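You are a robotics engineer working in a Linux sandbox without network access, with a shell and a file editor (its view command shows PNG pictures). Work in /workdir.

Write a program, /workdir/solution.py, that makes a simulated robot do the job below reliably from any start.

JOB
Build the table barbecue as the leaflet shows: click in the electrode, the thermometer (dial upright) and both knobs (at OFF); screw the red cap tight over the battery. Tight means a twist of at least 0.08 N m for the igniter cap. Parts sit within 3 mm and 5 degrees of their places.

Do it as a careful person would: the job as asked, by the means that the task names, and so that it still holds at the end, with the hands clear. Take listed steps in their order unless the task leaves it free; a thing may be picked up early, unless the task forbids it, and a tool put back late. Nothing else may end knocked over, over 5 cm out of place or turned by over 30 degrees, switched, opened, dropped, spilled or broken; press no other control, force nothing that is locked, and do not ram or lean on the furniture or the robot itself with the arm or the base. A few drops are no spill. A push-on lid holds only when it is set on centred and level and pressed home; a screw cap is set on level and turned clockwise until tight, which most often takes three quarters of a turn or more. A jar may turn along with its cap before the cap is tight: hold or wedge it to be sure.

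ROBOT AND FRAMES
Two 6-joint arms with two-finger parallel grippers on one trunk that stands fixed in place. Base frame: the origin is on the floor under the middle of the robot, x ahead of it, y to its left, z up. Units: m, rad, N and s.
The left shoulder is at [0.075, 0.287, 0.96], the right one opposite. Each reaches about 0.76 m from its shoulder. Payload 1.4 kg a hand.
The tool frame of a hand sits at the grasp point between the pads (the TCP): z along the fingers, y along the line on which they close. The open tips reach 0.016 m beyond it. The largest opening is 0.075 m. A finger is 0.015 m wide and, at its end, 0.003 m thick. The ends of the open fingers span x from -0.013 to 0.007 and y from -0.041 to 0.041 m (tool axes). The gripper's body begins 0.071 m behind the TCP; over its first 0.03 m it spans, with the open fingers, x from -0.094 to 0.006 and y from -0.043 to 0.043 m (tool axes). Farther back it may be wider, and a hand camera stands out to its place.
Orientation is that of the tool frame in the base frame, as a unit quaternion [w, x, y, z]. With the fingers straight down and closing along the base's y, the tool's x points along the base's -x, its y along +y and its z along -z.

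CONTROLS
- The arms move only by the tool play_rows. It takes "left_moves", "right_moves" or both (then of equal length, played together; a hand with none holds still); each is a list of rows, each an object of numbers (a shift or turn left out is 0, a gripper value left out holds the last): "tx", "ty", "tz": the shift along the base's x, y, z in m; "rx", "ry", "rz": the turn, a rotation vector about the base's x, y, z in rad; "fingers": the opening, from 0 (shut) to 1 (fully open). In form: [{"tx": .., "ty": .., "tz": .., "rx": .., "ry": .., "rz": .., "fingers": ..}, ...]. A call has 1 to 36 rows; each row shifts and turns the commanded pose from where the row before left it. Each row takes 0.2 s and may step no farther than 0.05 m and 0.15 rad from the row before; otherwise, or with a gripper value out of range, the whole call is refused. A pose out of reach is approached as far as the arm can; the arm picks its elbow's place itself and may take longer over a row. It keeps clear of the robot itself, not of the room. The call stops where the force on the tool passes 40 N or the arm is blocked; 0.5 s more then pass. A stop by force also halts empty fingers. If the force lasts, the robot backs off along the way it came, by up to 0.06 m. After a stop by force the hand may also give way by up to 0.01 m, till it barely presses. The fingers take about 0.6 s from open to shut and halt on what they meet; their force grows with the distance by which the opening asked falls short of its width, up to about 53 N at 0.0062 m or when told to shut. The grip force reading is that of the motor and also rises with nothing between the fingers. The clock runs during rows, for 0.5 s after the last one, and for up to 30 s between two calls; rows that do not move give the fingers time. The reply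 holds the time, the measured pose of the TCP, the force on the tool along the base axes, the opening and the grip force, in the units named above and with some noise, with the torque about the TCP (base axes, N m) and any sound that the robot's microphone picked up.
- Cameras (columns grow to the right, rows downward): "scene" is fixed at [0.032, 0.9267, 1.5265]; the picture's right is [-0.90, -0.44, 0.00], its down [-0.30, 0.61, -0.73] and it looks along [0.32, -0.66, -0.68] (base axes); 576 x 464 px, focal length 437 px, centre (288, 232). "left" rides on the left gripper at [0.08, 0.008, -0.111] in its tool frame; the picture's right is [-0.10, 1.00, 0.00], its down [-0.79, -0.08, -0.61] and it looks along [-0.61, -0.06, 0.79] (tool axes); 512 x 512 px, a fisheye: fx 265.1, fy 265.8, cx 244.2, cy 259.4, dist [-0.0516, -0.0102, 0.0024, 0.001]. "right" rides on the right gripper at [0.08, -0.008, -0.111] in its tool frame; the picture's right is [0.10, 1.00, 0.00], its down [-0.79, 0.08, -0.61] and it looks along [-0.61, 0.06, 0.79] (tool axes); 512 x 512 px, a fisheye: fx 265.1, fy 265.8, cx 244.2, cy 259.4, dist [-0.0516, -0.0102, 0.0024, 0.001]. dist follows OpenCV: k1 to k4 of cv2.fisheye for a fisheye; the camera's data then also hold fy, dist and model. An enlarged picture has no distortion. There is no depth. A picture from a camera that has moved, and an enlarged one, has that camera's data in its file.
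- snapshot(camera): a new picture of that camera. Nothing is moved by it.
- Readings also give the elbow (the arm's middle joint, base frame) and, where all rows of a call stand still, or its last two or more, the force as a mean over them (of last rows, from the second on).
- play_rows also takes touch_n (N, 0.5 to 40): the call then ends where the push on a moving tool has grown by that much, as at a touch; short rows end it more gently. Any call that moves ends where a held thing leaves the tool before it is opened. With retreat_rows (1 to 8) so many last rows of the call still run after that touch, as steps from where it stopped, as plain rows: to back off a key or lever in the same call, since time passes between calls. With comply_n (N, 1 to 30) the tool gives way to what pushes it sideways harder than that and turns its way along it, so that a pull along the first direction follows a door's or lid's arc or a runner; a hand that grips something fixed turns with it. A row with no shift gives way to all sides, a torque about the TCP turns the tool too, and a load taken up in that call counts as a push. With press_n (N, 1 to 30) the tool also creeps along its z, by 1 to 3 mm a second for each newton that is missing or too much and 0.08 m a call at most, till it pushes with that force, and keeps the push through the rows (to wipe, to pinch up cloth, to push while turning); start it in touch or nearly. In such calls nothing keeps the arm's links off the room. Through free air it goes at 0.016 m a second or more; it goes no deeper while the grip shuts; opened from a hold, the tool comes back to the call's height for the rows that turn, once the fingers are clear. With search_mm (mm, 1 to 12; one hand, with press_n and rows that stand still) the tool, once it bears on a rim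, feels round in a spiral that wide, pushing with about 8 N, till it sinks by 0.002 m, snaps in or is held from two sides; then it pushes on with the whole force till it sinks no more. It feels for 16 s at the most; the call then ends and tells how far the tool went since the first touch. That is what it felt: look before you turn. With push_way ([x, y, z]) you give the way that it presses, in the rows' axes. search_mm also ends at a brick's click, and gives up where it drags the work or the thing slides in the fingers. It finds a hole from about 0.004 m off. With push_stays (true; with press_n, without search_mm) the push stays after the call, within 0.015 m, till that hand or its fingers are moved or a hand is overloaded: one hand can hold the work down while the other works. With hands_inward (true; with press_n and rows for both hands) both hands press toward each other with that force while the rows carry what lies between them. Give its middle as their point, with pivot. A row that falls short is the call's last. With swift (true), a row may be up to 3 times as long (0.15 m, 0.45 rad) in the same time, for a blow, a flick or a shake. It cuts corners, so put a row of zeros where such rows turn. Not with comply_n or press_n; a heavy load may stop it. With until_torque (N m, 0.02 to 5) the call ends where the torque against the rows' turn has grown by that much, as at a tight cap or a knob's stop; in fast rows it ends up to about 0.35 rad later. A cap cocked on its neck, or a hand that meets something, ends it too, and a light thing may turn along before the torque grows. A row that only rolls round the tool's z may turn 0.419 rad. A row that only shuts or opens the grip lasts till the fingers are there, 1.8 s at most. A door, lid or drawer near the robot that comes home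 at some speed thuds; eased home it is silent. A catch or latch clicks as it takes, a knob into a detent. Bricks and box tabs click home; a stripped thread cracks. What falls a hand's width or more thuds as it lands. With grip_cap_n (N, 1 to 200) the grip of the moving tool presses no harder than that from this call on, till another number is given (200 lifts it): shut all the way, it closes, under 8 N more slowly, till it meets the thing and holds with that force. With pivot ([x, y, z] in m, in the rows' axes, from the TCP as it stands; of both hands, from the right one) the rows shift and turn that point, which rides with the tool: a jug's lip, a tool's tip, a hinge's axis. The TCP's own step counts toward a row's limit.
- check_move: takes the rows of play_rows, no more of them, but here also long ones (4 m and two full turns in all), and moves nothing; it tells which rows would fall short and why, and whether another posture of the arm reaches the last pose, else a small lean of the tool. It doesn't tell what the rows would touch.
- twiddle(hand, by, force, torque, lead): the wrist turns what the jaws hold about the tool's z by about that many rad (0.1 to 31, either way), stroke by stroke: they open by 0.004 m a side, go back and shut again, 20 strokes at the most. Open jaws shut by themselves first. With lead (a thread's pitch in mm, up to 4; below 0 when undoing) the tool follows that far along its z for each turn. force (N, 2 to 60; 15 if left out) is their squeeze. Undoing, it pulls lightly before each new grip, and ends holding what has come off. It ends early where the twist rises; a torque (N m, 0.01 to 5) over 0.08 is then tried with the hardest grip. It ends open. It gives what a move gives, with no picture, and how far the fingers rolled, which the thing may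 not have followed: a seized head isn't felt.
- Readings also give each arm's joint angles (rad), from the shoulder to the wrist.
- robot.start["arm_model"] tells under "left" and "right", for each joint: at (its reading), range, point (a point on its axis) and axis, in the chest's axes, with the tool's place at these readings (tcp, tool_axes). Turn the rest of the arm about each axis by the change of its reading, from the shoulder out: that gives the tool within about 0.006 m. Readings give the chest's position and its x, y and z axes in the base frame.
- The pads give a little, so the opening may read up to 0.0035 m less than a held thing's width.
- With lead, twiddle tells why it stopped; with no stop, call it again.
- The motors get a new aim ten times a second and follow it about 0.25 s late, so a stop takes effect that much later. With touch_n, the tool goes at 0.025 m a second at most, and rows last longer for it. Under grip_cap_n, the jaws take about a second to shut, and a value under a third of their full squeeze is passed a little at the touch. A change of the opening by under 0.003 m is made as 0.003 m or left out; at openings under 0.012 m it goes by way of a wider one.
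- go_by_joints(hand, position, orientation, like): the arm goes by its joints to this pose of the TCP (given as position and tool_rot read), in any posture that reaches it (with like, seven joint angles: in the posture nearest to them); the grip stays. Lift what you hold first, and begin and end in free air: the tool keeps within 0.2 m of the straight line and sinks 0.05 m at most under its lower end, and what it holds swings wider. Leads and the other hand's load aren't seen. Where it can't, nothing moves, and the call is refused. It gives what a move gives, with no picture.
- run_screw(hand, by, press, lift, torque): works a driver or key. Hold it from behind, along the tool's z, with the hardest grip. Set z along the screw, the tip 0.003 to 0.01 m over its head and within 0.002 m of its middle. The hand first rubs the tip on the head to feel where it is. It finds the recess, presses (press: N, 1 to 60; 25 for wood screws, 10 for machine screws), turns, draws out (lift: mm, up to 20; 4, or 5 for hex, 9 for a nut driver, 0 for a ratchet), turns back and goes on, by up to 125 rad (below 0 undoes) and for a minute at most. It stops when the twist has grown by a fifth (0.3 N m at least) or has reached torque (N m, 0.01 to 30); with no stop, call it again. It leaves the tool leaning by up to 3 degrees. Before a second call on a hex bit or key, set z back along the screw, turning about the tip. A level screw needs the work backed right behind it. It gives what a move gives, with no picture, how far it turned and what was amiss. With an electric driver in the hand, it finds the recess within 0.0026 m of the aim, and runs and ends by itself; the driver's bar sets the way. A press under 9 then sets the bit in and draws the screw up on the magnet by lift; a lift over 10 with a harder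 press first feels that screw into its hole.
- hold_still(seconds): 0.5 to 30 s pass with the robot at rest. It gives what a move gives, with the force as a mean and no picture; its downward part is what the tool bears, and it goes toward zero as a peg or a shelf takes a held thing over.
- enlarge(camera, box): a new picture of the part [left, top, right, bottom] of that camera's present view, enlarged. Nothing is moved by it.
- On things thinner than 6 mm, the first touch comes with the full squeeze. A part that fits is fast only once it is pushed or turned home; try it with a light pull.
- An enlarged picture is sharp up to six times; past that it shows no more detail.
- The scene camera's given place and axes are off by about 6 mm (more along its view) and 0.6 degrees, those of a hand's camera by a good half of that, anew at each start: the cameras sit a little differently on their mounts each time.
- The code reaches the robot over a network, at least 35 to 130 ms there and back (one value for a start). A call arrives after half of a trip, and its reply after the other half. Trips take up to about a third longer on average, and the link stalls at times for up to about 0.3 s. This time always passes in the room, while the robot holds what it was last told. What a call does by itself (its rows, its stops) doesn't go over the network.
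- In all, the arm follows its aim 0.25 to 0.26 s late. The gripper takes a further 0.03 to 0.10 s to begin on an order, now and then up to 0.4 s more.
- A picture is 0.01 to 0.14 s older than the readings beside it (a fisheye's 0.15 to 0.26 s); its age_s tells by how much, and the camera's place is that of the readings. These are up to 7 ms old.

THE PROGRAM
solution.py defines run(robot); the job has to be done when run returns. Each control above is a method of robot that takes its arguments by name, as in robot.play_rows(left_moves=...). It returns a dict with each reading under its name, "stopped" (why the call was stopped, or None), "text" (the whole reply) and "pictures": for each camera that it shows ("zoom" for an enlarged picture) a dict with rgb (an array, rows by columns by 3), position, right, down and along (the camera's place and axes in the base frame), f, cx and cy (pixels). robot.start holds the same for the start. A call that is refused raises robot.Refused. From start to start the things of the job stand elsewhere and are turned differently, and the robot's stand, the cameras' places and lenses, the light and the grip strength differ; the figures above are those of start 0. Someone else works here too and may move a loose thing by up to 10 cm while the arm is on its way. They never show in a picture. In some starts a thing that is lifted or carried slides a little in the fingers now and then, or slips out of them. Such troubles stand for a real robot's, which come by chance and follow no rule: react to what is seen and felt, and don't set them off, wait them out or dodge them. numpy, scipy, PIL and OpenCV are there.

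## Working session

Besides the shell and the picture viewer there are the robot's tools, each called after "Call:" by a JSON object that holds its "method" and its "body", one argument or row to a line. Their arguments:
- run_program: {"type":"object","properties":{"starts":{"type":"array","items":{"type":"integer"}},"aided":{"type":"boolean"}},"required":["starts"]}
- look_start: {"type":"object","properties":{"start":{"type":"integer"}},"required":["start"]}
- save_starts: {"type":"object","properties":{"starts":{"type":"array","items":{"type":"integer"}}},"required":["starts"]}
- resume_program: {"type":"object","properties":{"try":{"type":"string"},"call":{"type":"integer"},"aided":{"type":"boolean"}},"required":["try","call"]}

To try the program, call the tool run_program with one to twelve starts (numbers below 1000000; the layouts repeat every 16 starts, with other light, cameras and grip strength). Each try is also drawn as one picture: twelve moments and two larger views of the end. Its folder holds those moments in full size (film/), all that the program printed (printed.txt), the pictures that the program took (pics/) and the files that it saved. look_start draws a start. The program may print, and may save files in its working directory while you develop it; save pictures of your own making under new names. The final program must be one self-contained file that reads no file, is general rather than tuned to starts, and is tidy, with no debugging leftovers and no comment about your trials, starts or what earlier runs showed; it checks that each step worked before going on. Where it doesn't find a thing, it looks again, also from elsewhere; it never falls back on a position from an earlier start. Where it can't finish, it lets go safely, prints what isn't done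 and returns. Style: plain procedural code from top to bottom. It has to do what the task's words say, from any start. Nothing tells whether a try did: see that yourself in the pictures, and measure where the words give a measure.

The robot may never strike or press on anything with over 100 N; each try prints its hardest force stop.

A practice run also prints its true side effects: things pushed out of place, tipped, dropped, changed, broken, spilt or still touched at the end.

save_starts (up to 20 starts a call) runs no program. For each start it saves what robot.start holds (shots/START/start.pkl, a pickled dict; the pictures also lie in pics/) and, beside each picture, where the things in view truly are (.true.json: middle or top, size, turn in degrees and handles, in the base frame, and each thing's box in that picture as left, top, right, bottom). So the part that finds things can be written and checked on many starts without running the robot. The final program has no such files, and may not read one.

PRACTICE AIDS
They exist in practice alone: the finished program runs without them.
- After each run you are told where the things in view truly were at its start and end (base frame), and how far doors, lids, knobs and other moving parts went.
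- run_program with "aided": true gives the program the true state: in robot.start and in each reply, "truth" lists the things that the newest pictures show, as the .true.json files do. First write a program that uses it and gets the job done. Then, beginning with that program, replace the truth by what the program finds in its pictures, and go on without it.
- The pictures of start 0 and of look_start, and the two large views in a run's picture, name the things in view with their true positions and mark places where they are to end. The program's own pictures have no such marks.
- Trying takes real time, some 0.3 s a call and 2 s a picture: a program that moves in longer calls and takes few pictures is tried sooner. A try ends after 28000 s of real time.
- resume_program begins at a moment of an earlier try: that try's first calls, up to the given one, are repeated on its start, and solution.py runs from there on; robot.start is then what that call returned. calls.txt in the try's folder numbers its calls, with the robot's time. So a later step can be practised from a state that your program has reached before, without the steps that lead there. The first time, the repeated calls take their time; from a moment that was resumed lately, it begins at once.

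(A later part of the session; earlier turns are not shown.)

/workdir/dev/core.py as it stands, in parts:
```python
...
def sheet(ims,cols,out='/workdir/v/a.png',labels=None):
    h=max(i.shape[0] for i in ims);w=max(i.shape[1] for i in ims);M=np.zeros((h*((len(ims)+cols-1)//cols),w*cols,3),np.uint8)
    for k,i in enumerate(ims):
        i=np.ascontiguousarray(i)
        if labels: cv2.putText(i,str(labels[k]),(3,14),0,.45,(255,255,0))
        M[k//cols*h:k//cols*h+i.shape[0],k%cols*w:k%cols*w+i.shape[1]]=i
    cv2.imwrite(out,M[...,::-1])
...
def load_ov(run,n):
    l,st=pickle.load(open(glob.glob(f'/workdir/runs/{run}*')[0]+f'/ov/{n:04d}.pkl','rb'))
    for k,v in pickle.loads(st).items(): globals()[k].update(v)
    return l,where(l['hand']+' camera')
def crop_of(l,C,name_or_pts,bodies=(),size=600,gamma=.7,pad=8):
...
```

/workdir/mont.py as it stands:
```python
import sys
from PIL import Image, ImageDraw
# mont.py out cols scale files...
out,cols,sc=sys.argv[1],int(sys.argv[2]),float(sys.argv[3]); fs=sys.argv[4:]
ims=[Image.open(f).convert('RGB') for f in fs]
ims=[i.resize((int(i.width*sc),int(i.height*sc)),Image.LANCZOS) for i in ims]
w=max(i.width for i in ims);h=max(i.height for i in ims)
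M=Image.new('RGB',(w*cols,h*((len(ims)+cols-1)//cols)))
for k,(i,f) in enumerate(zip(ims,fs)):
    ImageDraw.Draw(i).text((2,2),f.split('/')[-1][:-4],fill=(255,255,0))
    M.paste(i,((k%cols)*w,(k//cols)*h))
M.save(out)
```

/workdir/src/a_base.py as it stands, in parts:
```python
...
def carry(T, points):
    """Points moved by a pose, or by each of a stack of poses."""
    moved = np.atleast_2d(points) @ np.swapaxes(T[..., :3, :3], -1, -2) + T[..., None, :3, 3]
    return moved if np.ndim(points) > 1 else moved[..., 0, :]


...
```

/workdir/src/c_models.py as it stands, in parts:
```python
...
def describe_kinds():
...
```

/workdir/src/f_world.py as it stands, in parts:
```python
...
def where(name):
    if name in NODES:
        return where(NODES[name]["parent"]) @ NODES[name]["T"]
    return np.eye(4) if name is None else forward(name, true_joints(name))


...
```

```bash
cd /workdir && ./lg 028_start12 18 | cut -c1-170; echo ------; ./lg 028_start6 | grep -nE 'SAVE|TAKE|PUT_IN|TROUBLE|friction'
```

```text
 18 40 see firebox 18 W True 0.66 546 -0.9 0.5 -0.1 |0.1 0.1 -0.1
 18 40 see grate 1 18 W True 0.59 127 0.5 0.2 0.1 |0.0 0.0 -0.2
 18 40 see grate 2 18 W True 0.68 214 0.3 -0.9 -0.2 |0.0 -0.0 -0.3
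 18 40 see hood 18 W True 0.56 41 -0.2 -0.2 -0.7 |-0.1 0.1 0.0
 18 40 see cap 18 W True 0.71 57 -0.9 -1.4 0.2 |-0.0 -0.1 0.3
 18 40 see knob 1 18 W True 0.86 137 0.3 2.7 -2.0 |0.1 -0.1 -0.4
 18 40 see cup 18 W True 0.69 358 -1.4 -2.5 -0.0 |0.0 0.0 -0.7
 18 40 see tent 1 18 W True 0.76 212 -0.0 -0.4 -0.0 |-0.0 0.0 -0.0
 18 40 see tent 2 18 W True 0.82 169 0.2 0.6 -0.0 |0.0 -0.0 0.0
 18 40 see tent 3 18 W True 0.79 210 0.3 -0.1 0.1 |-0.0 -0.0 -0.1
 18 40 fingers right 0.5993353348759888
 18 40 TRAVEL right [454. -25. 951.] tilt 23
 19 43 . play r 6 [452.4 -36.1 946.6] F [-2.5 -2.4 -0.5] g 0.0749 
 20 43 see firebox 20 W True 0.66 740 -0.6 0.6 0.6 |0.1 0.1 0.0
 20 43 see grate 1 20 W True 0.57 403 -0.2 -0.1 -0.1 |-0.0 -0.0 0.1
 20 43 see grate 2 20 W True 0.57 209 -0.8 0.7 0.4 |0.0 0.1 0.2
 20 43 see hood 20 W True 0.56 77 -0.5 0.7 -0.8 |-0.0 0.1 0.0
 20 43 see cup 20 W True 0.73 312 0.7 0.7 -0.6 |0.0 -0.0 -0.2
 20 43 see tent 1 20 W True 0.76 230 -0.2 -0.7 -0.0 |-0.0 0.0 -0.2
 20 43 see tent 2 20 W True 0.77 226 0.0 -0.1 0.1 |-0.0 -0.0 -0.1
 20 43 see tent 3 20 W True 0.82 183 0.2 -0.1 0.1 |-0.0 -0.0 -0.1
 20 43 fingers right 0.6667549280078666
 20 43 left [0.3 0.1 0. -1.1 1.9 -0.3 -0. -0. 0.] 4.2 0.4 -2.0 |0.3 0.5 -0.3
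 20 43 right [0. -0. -0.4 -4. 2.1 -3.1 -0. 0. -0.] 0.2 0.3 -0.0 |0.2 0.7 0.0
 20 43 friction [0.2 2. 0.6 5. 4.2 4.5] [0.2 2. 0.6 5. 4.2 4.5]
 20 43 SAVE survey real 23
 20 43 TAKE knob 1 left cost 0.0
 20 43 TRAVEL left [282. -62. 793.] tilt 0
 20 43 TRAVEL right [230. -490. 870.] tilt 0
 21 47 . play r 7 [375.3 -239.1 930.4] F [3. 0.3 0.7] g 0.0749 
 22 49 . play r 10 [210.2 -409. 896.6] F [1.1 -0.6 0.4] g 0.0749 
 23 51 . play r 4 [244.2 -473.6 870.4] F [-1.5 1.5 -0.3] g 0.0749 
 24 55 . play l 19 [281.6 -58. 857.4] F [-2.3 3.3 0.4] g 0.0479 
 25 56 . play l 3 [279.6 -56.4 791.9] F [0.1 -0.4 0.1] g 0.0479 
 26 56 see knob 1 26 W True 0.73 230 0.7 -2.8 1.4 |-0.4 -0.1 0.1
 27 56 see knob 1 27 Z True 0.80 283 -0.4 0.7 0.3 |-0.1 0.3 -0.4
 28 58 > [0.8 -3.3 1.6] did [-0.1 -4.7 0.4] at [-1. -1.1 -1.3] F [-1.6 2.5 0.7] 
 28 58 home_in 1 calls [-0.9 3.5 -1.6] -> [-1. -1.1 -1.3] rot [0.3 0.1 0.1]
 29 59 . play l 5 [280. -57.2 775.] F [0.1 -0.2 0.6] g 0.0479 
 30 59 see knob 1 30 Z True 0.79 289 -0.2 -0.1 0.9 |-0.1 0.1 -0.0
 31 60 > [0.4 -2.2 0.7] did [0.9 -5. 0.8] at [0.3 -2.4 0.] F [-2.2 3. 0.7] 
 32 62 > [-0.3 2. -0.] did [0.7 1.2 0.3] at [1. -1.2 0.3] F [0.6 -1.2 -0.2] 
 33 63 > [-0.8 0.9 -0.3] did [-1.9 2.2 -1.5] at [-0.9 1. -1.1] F [1.8 -3. -0.6] 
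 33 63 home_in 3 calls [-0.5 2.6 -0.8] -> [-0.9 1. -1.1] rot [0.1 -0.1 -0.1]
 34 64 > [0.5 -0.6 -4.] w [-0.4 0. -0.] did [1.7 -1.6 -2.4] at [0.8 -0.6 8.5] F [-1.4 1.6 1.] 
 35 65 > [-0.5 0.4 -4.] w [-0.2 0. 0.] did [-0.1 0.3 -3.] at [0.7 -0.3 5.5] F [-0.2 -0.3 0.6] 
 36 66 > [-0.4 0.2 -4.] w [-0.4 0. 0.] did [-0.3 -0.1 -5.3] at [0.4 -0.4 0.2] F [-1.5 2.3 0.8] 
 36 66 lower 3 calls [-0.9 1. 10.9] -> [0.4 -0.4 0.2] rot [0.1 0. -0.2]
 37 68 . play l 2 {'grip_cap_n': 50} [282.2 -58.4 764.4] F [-0.8 1. 2.3] g 0.0284 
 38 69 . play l 2 {'grip_cap_n': 200} [281.8 -58. 763.4] F [-0.5 0.2 1.3] g 0.0475 
 39 70 . play l 3 [279.6 -54.7 773.9] F [-0.2 -0.6 -1.] g 0.0475 
 40 71 . play l 2 [281.1 -59.7 794.7] F [-0.1 0.5 -1.1] g 0.0475 
 40 71 TROUBLE take the fingers missed it
 40 71 Traceback (most recent call last):
 File "<string>", line 110, in dev_run
 File "solution.py", line 5, in job
 for n,seat in zip(things(k),SEATS[k]['seats']): fit_part(n,[seat])
 ~~~~~~~~^^^^^^^^^^
 File "/workdir/src/k_handle.py", line 224, in fit_part
 take(name, plan)
 ~~~~^^^^^^^^^^^^
 File "<string>", line 28, in w
 File "/workdir/src/k_handle.py", line 60, in take
 raise Trouble("the fingers missed it")
<run_path>.Trouble: the fingers missed it

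------
80: 22 49 friction [0.2 2. 0.6 5. 4.2 4.5] [0.2 2. 0.6 5. 4.2 4.5]
81: 22 49 SAVE survey real 27
82: 22 49 TAKE electrode left cost 0.0
108: 41 82 friction [0.3 2.4 0.8 5. 4.2 4.8] [0.2 2. 0.6 5. 4.2 4.5]
109: 41 82 SAVE took electrode real 41
110: 41 82 PUT_IN electrode
166: 70 118 friction [0.1 2.5 0.8 5. 4.2 4.8] [0.2 2. 0.6 5. 4.2 4.5]
167: 70 118 SAVE put electrode real 66
168: 70 118 TAKE cup left cost 0.5
190: 85 139 friction [0.1 2. 0.5 5. 4.2 4.8] [0.2 2. 0.6 5. 4.2 4.5]
191: 85 139 SAVE took cup real 75
192: 85 139 PUT_IN cup
235: 107 170 friction [0.1 2.7 1.4 5. 4.2 4.8] [0.2 2. 0.6 5. 4.2 4.5]
236: 107 170 SAVE put cup real 93
237: 107 170 TAKE grate 1 left cost 0.0
261: 124 191 friction [0.4 3.5 0.8 5. 4.2 4.8] [0.2 2. 0.6 5. 4.2 4.5]
262: 124 191 SAVE took grate 1 real 102
263: 124 191 PUT_IN grate 1
474: 233 321 TROUBLE put_in it does not go in
```

```bash
cd /workdir && ./lg 028_start6 22 150 | grep -v 'see \|friction\|SAVE\|LOOK_AT' | cut -c1-140
```

```text
 22 49 fingers right 0.6253511984357533
 22 49 left [0.2 -0.4 0. 1.8 1.1 -2. -0.1 0. -0.] -5.7 0.1 5.9 |-0.1 0.6 -0.0
 22 49 right [-0.4 -0.1 -0.5 -3.8 -0.3 2. 0. 0. 0.] 3.9 -2.2 -0.3 |-0.1 0.7 0.1
 22 49 TAKE electrode left cost 0.0
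 22 49 TRAVEL left [298. -40. 795.] tilt 0
 22 49 TRAVEL right [230. -490. 870.] tilt 0
 23 56 . play r 13 [298.8 -130.6 1300.4] F [-1. 0.7 -3.3] g 0.075 
 24 59 . play r 10 [270. -388.6 1117.3] F [0.6 0. 1.5] g 0.075 
 25 61 . play r 10 [201.6 -415.8 899.4] F [0.1 0.1 0.9] g 0.075 
 26 62 . play r 3 [236.8 -479.5 875.2] F [-1.2 1.5 -0.3] g 0.075 
 27 68 . play l 23 [292. -44.9 897.6] F [-2. 3.3 -1.1] g 0.0245 
 28 70 . play l 4 [291.6 -45.7 791.1] F [1.1 0.1 0.8] g 0.0245 
 31 71 > [-0.2 -0.4 3.8] w [0. 0. 2.2] did [-0.7 -0.7 2.6] at [-0.5 -0.3 -1.4] F [0.4 -0.9 -0.8] 
 31 71 home_in 1 calls [0.2 0.4 -4.] -> [-0.5 -0.3 -1.4] rot [-0.6 -0.2 -0.2]
 32 73 . play l 5 [295.1 -44.7 777.5] F [-1.6 2.2 0.8] g 0.0245 
 34 74 > [-3.4 -1.6 -0.3] did [-3.3 -1.6 -0.4] at [0.3 0.1 -0.1] F [-1.4 1.8 0.7] 
 34 74 home_in 1 calls [3.6 1.7 0.3] -> [0.3 0.1 -0.1] rot [0.6 -0.7 -1.5]
 35 76 > [-0.2 -0.1 -4.] w [-0.8 0. 0.] did [-0.6 -0.5 -2.4] at [-0.3 -0.4 9.6] F [0. 0.5 1.7] 
 36 77 > [0.2 0.2 -4.] w [-0.8 0. 0.] did [0.1 1.3 -4.6] at [-0.2 0.9 5.] F [-0.3 0.4 1.1] 
 37 78 > [0.1 -0.6 -4.] w [-0.8 0. 0.] did [-0.2 -1.3 -4.3] at [-0.4 -0.4 0.7] F [-0.1 0.3 0.9] 
 37 78 lower 3 calls [0.3 0.1 11.9] -> [-0.4 -0.4 0.7] rot [0.2 -0.9 -1.6]
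 38 80 . play l 2 {'grip_cap_n': 30} [292.9 -45.6 765.2] F [-0.5 1. 2.3] g 0.0114 
 39 81 . play l 4 [292.8 -46.1 777.6] F [1. -1.6 -1.] g 0.0112 
 40 82 . play l 4 [291.3 -44. 794.6] F [-0.4 0. -1.3] g 0.0112 
 41 82 held -1.1 -0.0 -0.5 |0.2 -0.6 -1.7
 41 82 PUT_IN electrode
 41 82 TRAVEL left [441. 307. 894.] tilt 1
 42 84 . play l 6 [292.3 -45.9 902.2] F [0.3 -0.1 -1.] g 0.0112 
 43 89 . play l 19 [440.8 306. 901.5] F [2.9 -0.1 0.2] g 0.0112 
 44 90 . play l 2 [440.6 306.5 893.9] F [0.3 0.3 0.3] g 0.0112 
 46 90 SEAT electrode believed 1.5 1.7 91.1 |0.3 -0.1 0.7 true [1.2 1.9 90.2] tilt 0 yaw -5
 47 92 > [-1.4 1.3 -0.4] did [-1.5 0.7 0.3] at [0.2 -0.9 0.7] F [-0.8 -0.6 -0.3] 
 47 92 home_in 1 calls [1.7 -1.6 0.4] -> [0.2 -0.9 0.7] rot [-0.1 -0.3 0.6]
 49 92 SEAT electrode believed 0.8 1.9 91.7 |0.3 -0.1 1.1 true [1.2 1.9 90.2] tilt 0 yaw -5
 50 94 > [-1.5 0.7 -0.8] did [-3.2 0.6 -1.1] at [-1.4 -0.2 -0.1] F [2.5 -0.4 -0.3] 
 50 94 home_in 1 calls [1.9 -0.9 1.] -> [-1.4 -0.2 -0.1] rot [-0.1 -0.1 1.1]
 51 97 . play l 16 [439.8 308.4 817.6] F [0.2 0.1 0.6] g 0.0112 
 53 97 SEAT electrode believed -0.2 0.1 14.3 |-0.2 -0.2 0.9 true [-0.7 0.8 14.2] tilt 0 yaw -5
 53 97 home_in 0 calls [0.1 0.2 0.8] -> [0.1 0.2 0.8] rot [-0.2 0.2 0.9]
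 54 99 > [-0.1 -0.1 -2.5] w [-0.6 0. -0.] did [-1.4 0. -2.2] at [-1.2 0.3 16.1] F [-0.2 0.1 0.9] 
 55 100 > [0.7 -0.2 -2.5] w [-0.6 0. -0.] did [0.5 -0.6 -2.6] at [-0.7 -0.3 13.6] F [-0.4 0.5 0.5] 
 56 102 > [0.4 0.2 -2.5] w [-0.6 0. -0.] did [-0.1 1.1 -2.1] at [-0.8 0.9 11.5] F [-0.1 0.1 1.2] 
 57 103 > [0.5 -0.5 -2.5] w [-0.6 0. -0.] did [-0.2 -0.6 -3.3] at [-1. 0.3 8.2] F [-0.3 -0.1 0.8] 
 58 104 > [0.6 -0.2 -2.5] w [-0.5 0. -0.] did [0.2 0. -2.4] at [-0.9 0.3 5.9] F [-1.6 0.1 1.6] 
 59 105 > [0.5 -0.2 -2.5] w [-0.6 0. -0.] did [-0.1 0. -0.8] at [-1. 0.3 5.1] F [-2.2 -0.4 5.9] 
 59 105 lower 6 calls [0.1 0.2 18.3] -> [-1. 0.3 5.1] rot [-0.2 0.2 0.9]
 61 105 SEAT electrode believed -0.6 0.5 2.0 |-0.1 -0.2 1.4 true [-0.7 0.8 2.2] tilt 0 yaw -5
 62 109 . play l 15 {'press_n': 20, 'push_way': [0, 0, -1]} [439.2 309.4 801.2] F [-3.5 -2.3 19.6] g 0.0112 {'heard': 'snap'}
 63 111 . play l 6 {'press_n': 1, 'push_way': [0, 0, -1]} [440. 309.1 804.2] F [-0.7 -0.7 4.5] g 0.0112 
 65 111 SEAT electrode believed -1.3 0.1 1.7 |-0.2 0.3 1.6 true [-0.7 0.8 1.2] tilt 0 yaw -5
 65 111 LET_GO electrode
 66 113 . play l 2 {'grip_cap_n': 200} [441.2 307.9 804.1] F [1.2 -0.3 -0.8] g 0.0194 
 67 114 . play l 5 [440.5 308. 818.5] F [-0. -0.2 -1.2] g 0.0194 
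 68 118 . play l 16 [441.8 307.7 891.8] F [0.4 -0.8 -1.8] g 0.0194 
 70 118 SEAT electrode believed -1.2 0.3 2.3 |0.1 -0.1 1.3 true [-0.7 -0.2 1.2] tilt 0 yaw -5
 70 118 TAKE cup left cost 0.5
 70 118 TRAVEL left [251. 45. 795.] tilt 0
 71 123 . play l 15 [244.6 38.3 903.5] F [2.1 -0.8 0.3] g 0.069 
 72 124 . play l 4 [248.3 35.3 796.8] F [0.9 -0.4 1.] g 0.069 
 75 126 > [-0.6 2.4 -1.8] did [0.2 0.6 -1.4] at [0.8 -2. 0.6] F [-1.2 1.2 0.4] 
 75 126 home_in 1 calls [0.6 -2.6 2.] -> [0.8 -2. 0.6] rot [0. -0.8 0.8]
 76 128 . play l 6 [245.8 38.6 775.1] F [-0.8 -0.2 1.3] g 0.069 
 78 130 > [1. -0.4 0.6] did [1.9 -0.9 1.] at [0.6 -0.4 0.2] F [0.6 -1.1 -1.1] 
 78 130 home_in 1 calls [-1.3 0.5 -0.8] -> [0.6 -0.4 0.2] rot [-0.4 0. -0.3]
 79 131 > [-0.3 0.3 -4.] w [-0.5 0. 0.] did [-2.3 1. -4.4] at [-1.7 0.6 7.8] F [-1.1 0.9 0.7] 
 80 132 > [1. -0.3 -4.] w [-0.9 0. 0.] did [0.9 -0.1 -3.3] at [-0.8 0.5 4.5] F [-0.5 0.2 1.2] 
 81 133 > [0.5 -0.3 -4.] w [-1. 0. 0.] did [0.1 -0.4 -4.2] at [-0.7 0.1 0.3] F [-0.1 0.4 1.1] 
 81 133 lower 3 calls [0.6 -0.4 12.2] -> [-0.7 0.1 0.3] rot [-0.2 0.2 -0.5]
 82 136 . play l 2 {'grip_cap_n': 6} [248.4 36.9 763.9] F [-1.1 1. 0.6] g 0.0559 
 83 137 . play l 4 [246. 39.6 775.8] F [-0. -0.4 -1.6] g 0.0559 
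 84 139 . play l 4 [249.9 36.1 794.3] F [0.4 -0.7 -1.2] g 0.0559 
 85 139 held 0.6 -0.1 -1.1 |-0.1 0.7 -0.2
 85 139 PUT_IN cup
 85 139 TRAVEL left [414. 255. 893.] tilt 1
 86 142 . play l 8 [250.9 36.2 941.5] F [-0.6 -0.6 -0.6] g 0.0559 
 87 145 . play l 15 [413.9 251.7 893.4] F [-2.3 -0.5 -0.1] g 0.0559 
 88 145 SEAT cup believed 1.2 -1.0 101.1 |0.0 -0.2 0.3 true [0.4 -1.5 101.5] tilt 0 yaw 0
 88 145 home_in 0 calls [-1. -1.2 0.6] -> [-1. -1.2 0.6] rot [-0.2 -0. 0.3]
 89 150 . play l 18 [416.9 253.1 806.2] F [-0.4 0.3 0.8] g 0.0559 
 90 150 SEAT cup believed -0.1 2.7 14.9 |1.8 -0.5 0.1 true [-0.7 1.4 14.5] tilt 0 yaw 0
 91 151 > [-2.6 0.1 -2.7] did [-3.3 1.2 -4.] at [-0.6 1.2 -1.2] F [-1.6 -0.1 0.6] 
 92 153 > [0.4 -0.9 0.9] did [1.5 -1.7 1.3] at [1. -0.5 0.2] F [-0.3 0.1 -0.5] 
 93 154 > [-0.7 0.4 -0.1] did [0.1 0.5 0.1] at [1.1 0. 0.3] F [0.3 -0. -0.5] 
 94 155 > [-0.7 -0. -0.2] did [-0.8 0.4 -0.4] at [0.3 0.4 -0.2] F [2.3 -0.2 -1.2] 
 94 155 home_in 4 calls [2.7 -0.1 2.9] -> [0.3 0.4 -0.2] rot [-0.5 -1.3 -0.1]
 95 155 SEAT cup believed -0.3 -0.0 11.6 |1.3 -0.5 -0.1 true [-0.6 -0.6 11.5] tilt 0 yaw 0
 95 155 home_in 0 calls [-0. 0.3 -0.4] -> [-0. 0.3 -0.4] rot [-0.6 -1.3 -0.1]
 96 157 > [0. -0.2 -2.5] did [-2. -0.1 -2.7] at [-2. 0.2 13.] F [-0.5 0.1 0.3] 
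 97 158 > [1.2 -0.1 -2.5] did [2.1 -0.1 -2.1] at [0.1 0.1 10.9] F [-2.4 -0.1 0.3] 
 98 159 > [-0.1 -0. -2.5] did [0.7 -0.6 -2.1] at [0.9 -0.5 8.7] F [-2.2 0.2 0.7] 
 99 160 > [-0.5 0.3 -2.5] did [-1.2 1.3 -3.3] at [-0.3 0.8 5.4] F [-1.8 0.1 1.] 
 100 161 > [0.2 -0.5 -2.5] w [-0.2 0. 0.] did [-0.7 -0.1 -2.4] at [-1. 0.6 3.] F [-2.6 0.3 1.9] 
 101 163 > [0.6 -0.4 -2.5] w [-0.6 0. 0.] did [-0.3 -0.1 -1.4] at [-1.4 0.6 1.6] F [1. -0.7 6.1] 
 101 163 lower 6 calls [-0. 0.3 15.6] -> [-1.4 0.6 1.6] rot [-0.5 0.2 -0.3]
 102 163 SEAT cup believed -0.3 0.7 -1.0 |1.4 -0.4 -0.4 true [-0.6 -0.6 0.5] tilt 0 yaw 0
 102 163 LET_GO cup
 103 164 . play l 2 {'grip_cap_n': 200} [414.3 253.3 788.4] F [-0.3 0.1 2.1] g 0.0619 
 104 166 . play l 5 [413.8 253.8 800.9] F [0.1 0.1 -1.3] g 0.0619 
 105 170 . play l 18 [415.4 253.1 890.] F [0.6 -0.2 -1.2] g 0.0619 
 107 170 SEAT cup believed -0.5 -1.3 -0.5 |1.4 -0.2 -0.6 true [-0.6 -0.6 0.5] tilt 0 yaw 0
 107 170 TAKE grate 1 left cost 0.0
 107 170 TRAVEL left [254. 634. 788.] tilt 0
 108 172 . play l 2 [415.9 253.1 900.9] F [-0.9 0.2 -1.6] g 0.0428 
 109 175 . play l 13 [251.4 640.9 900.6] F [-2.1 -2.4 -1.1] g 0.0428 
 110 177 . play l 5 [254.9 643.5 788.2] F [-0.5 -0.6 0.4] g 0.0428 
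 112 177 home_in 0 calls [0.2 2. -1.] -> [0.2 2. -1.] rot [-0.2 -0. -0.3]
 113 179 . play l 4 [252.6 640.6 771.4] F [-0.3 -0.1 0.7] g 0.0428 
 115 180 > [1.8 1.4 0.2] did [2.7 3.5 0.1] at [0.6 1.8 -0.2] F [-1.5 -0.8 0.7] 
 116 182 > [-0.4 -1.4 0.1] did [-0.3 -1.7 0.] at [0.3 0.2 -0.1] F [0.7 1.8 -0.8] 
 116 182 home_in 2 calls [-2.2 -1.7 -0.2] -> [0.3 0.2 -0.1] rot [0.1 -0.2 0.6]
 117 183 > [-0.2 -0.1 -4.] w [-0.5 0. -0.] did [-0.9 -1.5 -3.9] at [-0.7 -1.4 8.] F [-0.3 0.1 0.5] 
 118 184 > [0.4 0.8 -4.] w [-0.5 0. -0.] did [0.5 1. -3.6] at [-0.2 -0.4 4.4] F [-1.4 -1.2 0.6] 
 119 185 > [0.1 0.2 -4.] w [-0.3 0. -0.] did [0.2 -0.2 -3.4] at [0. -0.6 1.] F [-0.9 -1.2 1.1] 
 120 187 > [-0. 0.4 -1.5] w [-0.1 0. -0.] did [-0.3 0.2 -0.5] at [-0.3 -0.4 0.5] F [-1.8 -2.6 4.2] 
 120 187 lower 4 calls [0.3 0.2 11.9] -> [-0.3 -0.4 0.5] rot [0.2 0.4 0.7]
 121 188 . play l 2 {'grip_cap_n': 50} [254.3 642.7 759.6] F [-0.7 -1.6 4.4] g 0.0279 
 122 190 . play l 4 [255.4 641.5 769.4] F [0.2 0.2 -6.8] g 0.0279 
 123 191 . play l 4 [253.6 641.4 787.3] F [0.6 0.2 -7.] g 0.0279 
 124 191 held 0.4 -0.0 -0.2 |0.2 -0.4 0.5
 124 191 PUT_IN grate 1
 124 191 TRAVEL left [441. 316. 887.] tilt 0
 125 193 . play l 7 [254.9 642.2 901.5] F [-0.1 -0.7 -5.5] g 0.0279 
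 126 198 . play l 18 [443.4 314.3 899.8] F [-3. -1.1 -5.7] g 0.0279 
 127 198 . play l 2 [444.4 314.7 887.5] F [-0.1 -0.3 -5.1] g 0.0279 
 128 198 SEAT grate 1 believed 1.3 0.2 33.4 |0.7 -0.2 -0.2 true [1.1 4.3 33.5] tilt 0 yaw 0
 128 198 home_in 0 calls [0.2 -1.2 0.9] -> [0.2 -1.2 0.9] rot [-0.2 -0.6 -0.2]
 129 200 . play l 3 [444.9 316.3 879.2] F [-0.6 -0.1 -4.5] g 0.0279 
 130 200 SEAT grate 1 believed 0.3 0.9 25.8 |0.1 -0.1 -0.1 true [0.1 4.3 24.5] tilt 0 yaw 0
 131 203 > [-0.8 0.2 -1.4] did [-1. 0.9 -2.1] at [-0.1 0.5 -0.3] F [0.2 -0.3 -4.4] 
 131 203 home_in 1 calls [1. -0.3 1.8] -> [-0.1 0.5 -0.3] rot [-0.2 -0. -0.1]
 132 203 SEAT grate 1 believed -0.3 0.2 24.1 |0.0 -0.2 -0.1 true [0.1 3.3 22.5] tilt 0 yaw 0
 132 203 home_in 0 calls [0.3 0.3 0.1] -> [0.3 0.3 0.1] rot [-0.2 0. -0.1]
 133 204 > [-0.2 -0.2 -2.5] w [-0.6 0. 0.] did [0.1 0.1 -2.2] at [0.3 0.4 25.9] F [0.2 -0.2 -4.5] 
 134 206 > [-0.2 -0.3 -2.5] w [-0.3 0. 0.] did [-0.3 -0.8 -1.6] at [0. -0.3 24.3] F [0.7 -0.2 0.] 
 134 206 lower 2 calls [0.3 0.3 28.1] -> [0. -0.3 24.3] rot [-0.3 -0.1 -0.2]
 135 206 SEAT grate 1 believed 0.3 0.7 20.4 |0.3 -0.1 -0.2 true [0.1 3.3 19.5] tilt 0 yaw 0
 136 208 > [0. 0. 3.6] did [0.6 0.5 2.] F [0.9 -0.1 -6.2] 
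 137 208 SEAT grate 1 believed -0.0 -2.1 21.5 |0.5 -0.1 -0.0 true [0.1 4.3 19.5] tilt 0 yaw 0
 138 210 > [1.8 -0.1 2.2] did [1.2 0.6 2.6] at [-0.9 0.7 0.1] F [0.8 -0.1 -7.] 
 139 211 > [0.6 -0.5 -0.1] did [0.9 -0.6 -0.1] at [0. 0.2 -0.] F [-1.4 -0.3 -5.1] 
 139 211 home_in 2 calls [-2. 0.1 -2.5] -> [0. 0.2 -0.] rot [-0. -1.2 -0.]
 140 211 SEAT grate 1 believed -0.3 -0.4 24.7 |1.2 0.1 0.0 true [-1.1 7.2 22.5] tilt 0 yaw 0
 140 211 home_in 0 calls [-0.3 0.3 0.7] -> [-0.3 0.3 0.7] rot [-0. -1.2 0.]
 141 213 > [0.2 -0.2 -2.5] did [-1.2 0.2 -2.8] at [-1.5 0.5 25.8] F [-3. -0.4 -5.4] 
 142 214 > [0.9 -0.3 -2.5] did [-0.2 -0.2 -1.] at [-1.7 0.4 24.8] F [-2. -0.1 -5.2] 
 143 216 > [0. -0. -2.5] did [0.4 -0.6 -1.2] at [-1.3 -0.2 23.6] F [-4.7 0.3 0.] 
 144 217 > [0. 0. 0.8] did [0. -0.1 1.2] at [-1.3 -0.4 24.8] F [2.3 0.6 -1.8] 
 144 217 lower 4 calls [-0.3 0.3 28.7] -> [-1.3 -0.4 24.8] rot [-0.1 -0.3 -0.1]
 145 217 SEAT grate 1 believed 0.1 -1.2 20.7 |0.2 -0.1 -0.1 true [-0. 6.3 19.5] tilt 0 yaw 0
 146 219 > [0. 0. 3.3] did [0.1 0.4 0.7] F [3.4 0.4 -5.5] 
 147 219 SEAT grate 1 believed -0.1 -2.3 21.5 |0.6 0.0 -0.0 true [-1.1 5.9 19.5] tilt 0 yaw 0
 148 221 > [2. -0.2 2.3] did [2.4 -0. 1.9] at [0.1 0.2 -0.7] F [0.6 -0.1 -6.8] 
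 148 221 home_in 1 calls [-2.3 0.3 -2.5] -> [0.1 0.2 -0.7] rot [-0.1 -1.1 -0.1]
 149 221 SEAT grate 1 believed -0.5 0.3 23.4 |1.2 0.1 -0.0 true [-1.2 7.9 20.5] tilt 0 yaw 0
 150 223 > [-0.3 -0.3 0.5] did [-0.6 -0.2 1.2] at [-0.3 0.2 0.5] F [3.5 0.2 -5.5] 
 150 223 home_in 1 calls [0.4 0.5 -0.6] -> [-0.3 0.2 0.5] rot [-0.1 -1.4 -0.1]
 File "<string>", line 110, in dev_run
 File "solution.py", line 5, in job
 for n,seat in zip(things(k),SEATS[k]['seats']): fit_part(n,[seat])
 ~~~~~~~~^^^^^^^^^^
 File "/workdir/src/k_handle.py", line 226, in fit_part
 return put_in(name, plan["pose"])
 File "<string>", line 28, in w
 File "/workdir/src/k_handle.py", line 210, in put_in
 feed_in(name, seat)
 ~~~~~~~^^^^^^^^^^^^
 File "/workdir/src/k_handle.py", line 193, in feed_in
 raise Trouble("it does not go in")
<run_path>.Trouble: it does not go in
```

```bash
cd /workdir && ./lg 028_start6 107 150 | grep 'see ' ; rm -f v/a.png; python mont.py v/a.png 2 1 runs/028_start6/ov/0115.png runs/028_start6/ov/0124.png runs/028_start6/ov/0128.png runs/028_start6/ov/0132.png 2>&1 | tail -1; ls runs/028_start6/ov | tr '\n' ' '
```

```text
 107 170 see cup 107 Z True 0.66 359 -0.7 0.0 0.6 |0.2 1.3 0.2
 111 177 see firebox 111 W True 0.68 164 -1.0 1.0 -2.1 |0.3 0.1 -0.1
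 111 177 see grate 1 111 W False 0.40 764 0.0 0.0 0.0 |0.0 0.0 0.0
 112 177 see grate 1 112 Z True 0.58 751 1.1 -0.1 1.3 |0.3 0.0 0.0
 114 179 see grate 1 114 Z True 0.60 737 0.1 1.3 1.0 |0.3 -0.1 0.0
 124 191 see grate 1 124 Z True 0.68 768 -0.8 -0.0 0.8 |-0.2 0.0 -0.5
 128 198 see firebox 128 W True 0.65 519 -1.9 0.9 -0.6 |0.1 0.2 -0.0
 128 198 see grate 1 128 W True 0.57 786 -3.8 0.1 1.4 |-0.0 -0.3 -0.0
 130 200 see firebox 130 W True 0.68 529 -1.1 1.0 -0.6 |0.1 0.2 0.0
 130 200 see grate 1 130 W True 0.54 778 0.0 0.0 0.5 |-0.0 0.1 -0.0
 132 203 see firebox 132 W True 0.69 515 -0.2 0.1 0.1 |0.0 0.0 0.1
 132 203 see grate 1 132 W True 0.54 777 0.1 0.0 0.2 |0.0 0.0 0.0
 135 206 see firebox 135 W True 0.69 506 -0.6 -0.3 0.1 |-0.0 0.1 0.0
 135 206 see grate 1 135 W True 0.53 784 -0.0 0.0 0.2 |0.0 -0.2 0.0
 137 208 see firebox 137 W True 0.68 522 -0.1 -0.4 0.4 |-0.0 0.0 0.0
 137 208 see grate 1 137 W True 0.53 799 -3.7 0.1 -0.5 |-0.1 -0.0 0.2
 140 211 see firebox 140 W True 0.67 510 -0.7 -0.0 -0.1 |0.0 0.1 -0.0
 140 211 see grate 1 140 W True 0.56 798 -1.0 0.1 0.5 |-0.0 -0.0 -0.0
 145 217 see firebox 145 W True 0.70 472 -0.1 -0.4 0.3 |-0.0 -0.0 -0.1
 145 217 see grate 1 145 W True 0.56 800 -0.2 0.0 0.1 |-0.0 -0.0 0.0
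 147 219 see firebox 147 W True 0.68 469 0.0 -0.2 0.3 |-0.0 -0.0 -0.0
 147 219 see grate 1 147 W True 0.55 804 -0.2 0.0 0.1 |-0.0 -0.1 0.0
 149 221 see firebox 149 W True 0.68 489 -0.5 -0.4 0.2 |-0.0 0.1 -0.0
 149 221 see grate 1 149 W True 0.55 814 -0.2 0.0 0.1 |-0.0 -0.1 0.0
FileNotFoundError: [Errno 2] No such file or directory: 'runs/028_start6/ov/0115.png'
0006.pkl 0006.png 0008.pkl 0008.png 0010.pkl 0010.png 0012.pkl 0012.png 0018.pkl 0018.png 0020.pkl 0020.png 0022.pkl 0022.png 0029.pkl 0029.png 0030.pkl 0030.png 0033.pkl 0033.png 0041.pkl 0041.png 0045.pkl 0045.png 0046.pkl 0046.png 0048.pkl 0048.png 0049.pkl 0049.png 0052.pkl 0052.png 0053.pkl 0053.png 0060.pkl 0060.png 0061.pkl 0061.png 0064.pkl 0064.png 0065.pkl 0065.png 0069.pkl 0069.png 0070.pkl 0070.png 0073.pkl 0073.png 0074.pkl 0074.png 0077.pkl 0077.png 0085.pkl 0085.png 0088.pkl 0088.png 0090.pkl 0090.png 0095.pkl 0095.png 0102.pkl 0102.png 0106.pkl 0106.png 0107.pkl 0107.png 0111.pkl 0111.png 0112.pkl 0112.png 0114.pkl 0114.png 0124.pkl 0124.png 0128.pkl 0128.png 0130.pkl 0130.png 0132.pkl 0132.png 0135.pkl 0135.png 0137.pkl 0137.png 0140.pkl 0140.png 0145.pkl 0145.png 0147.pkl 0147.png 0149.pkl 0149.png 0155.pkl 0155.png 0157.pkl 0157.png 0164.pkl 0164.png 0177.pkl 0177.png 0180.pkl 0180.png 0183.pkl 0183.png 0188.pkl 0188.png 0190.pkl 0190.png 0197.pkl 0197.png 0203.pkl 0203.png 0205.pkl 0205.png 0212.pkl 0212.png 0222.pkl 0222.png 0224.pkl 0224.png 0228.pkl 0228.png 0232.pkl 0232.png 
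```

```bash
cd /workdir && rm -f v/a.png; python mont.py v/a.png 2 1 runs/028_start6/ov/0111.png runs/028_start6/ov/0124.png runs/028_start6/ov/0132.png runs/028_start6/ov/0149.png 2>&1 | tail -1
```

```text
(no output)
```

View /workdir/v/a.png

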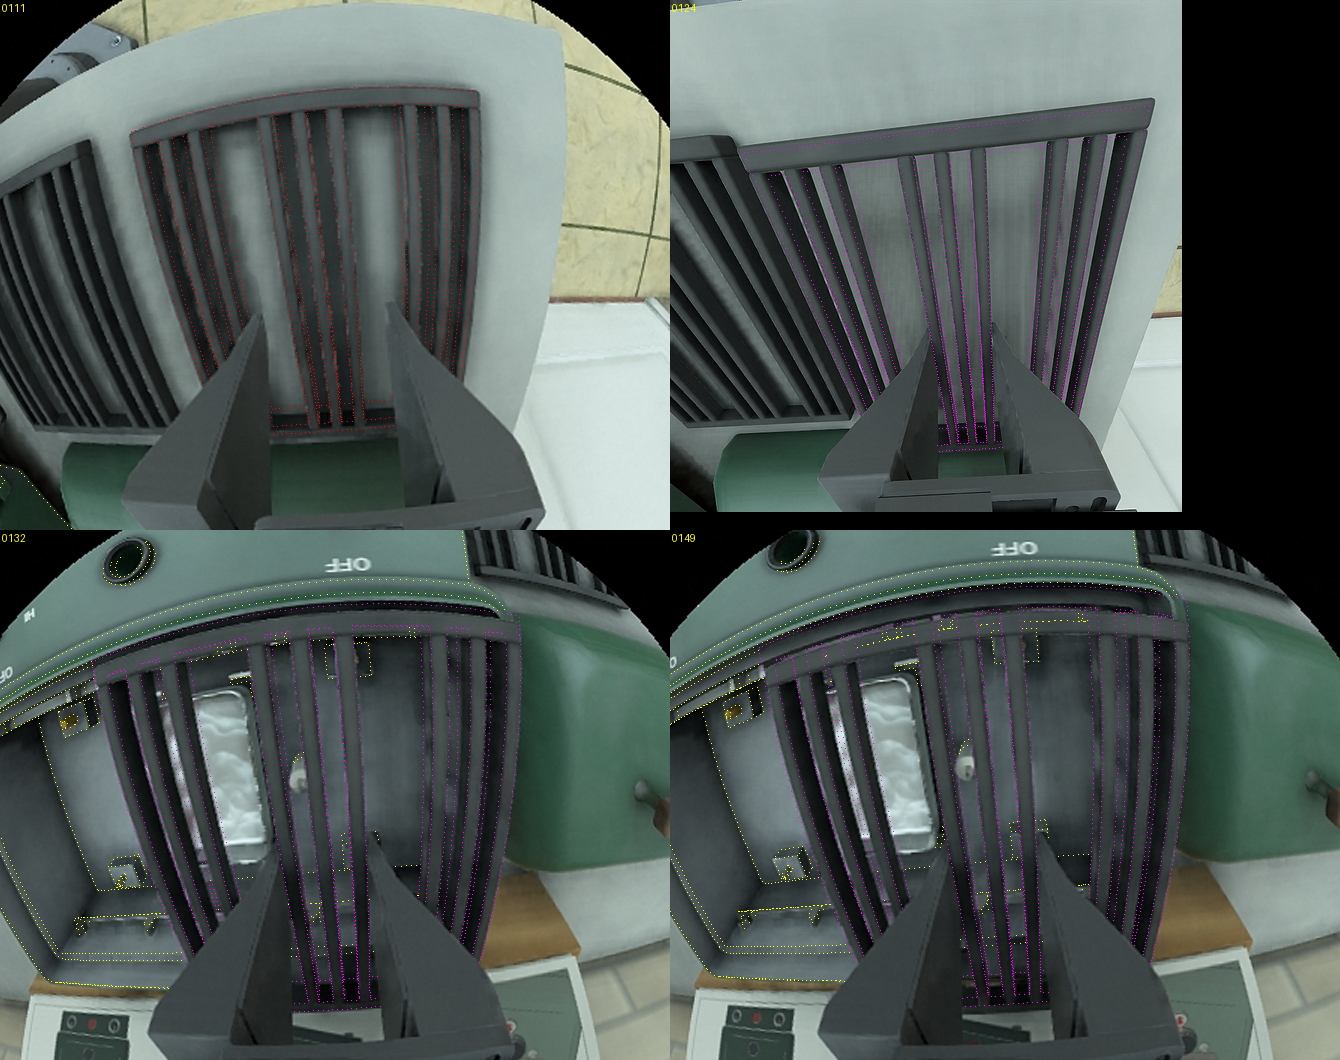

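```bash
cd /workdir && cat > dev/t26.py <<'E'
exec(open('/workdir/dev/core.py').read());describe_kinds()
ims=[]
for n in (124,128):
    l,C=load_ov('028_start6',n);T=where('grate 1')
    for c in ((-45,-70,6),(0,-70,6),(0,70,6)):
        pts=carry(T,(np.array(c)+np.array([(20,12,0),(-20,-12,0)]))*MM)
        ims.append(crop_of(l,C,pts,[(KINDS['grate']['mesh'],T)],size=500,gamma=.6))
sheet(ims,3)
E
rm -f v/a.png; python dev/t26.py
```

```text
(no output)
```

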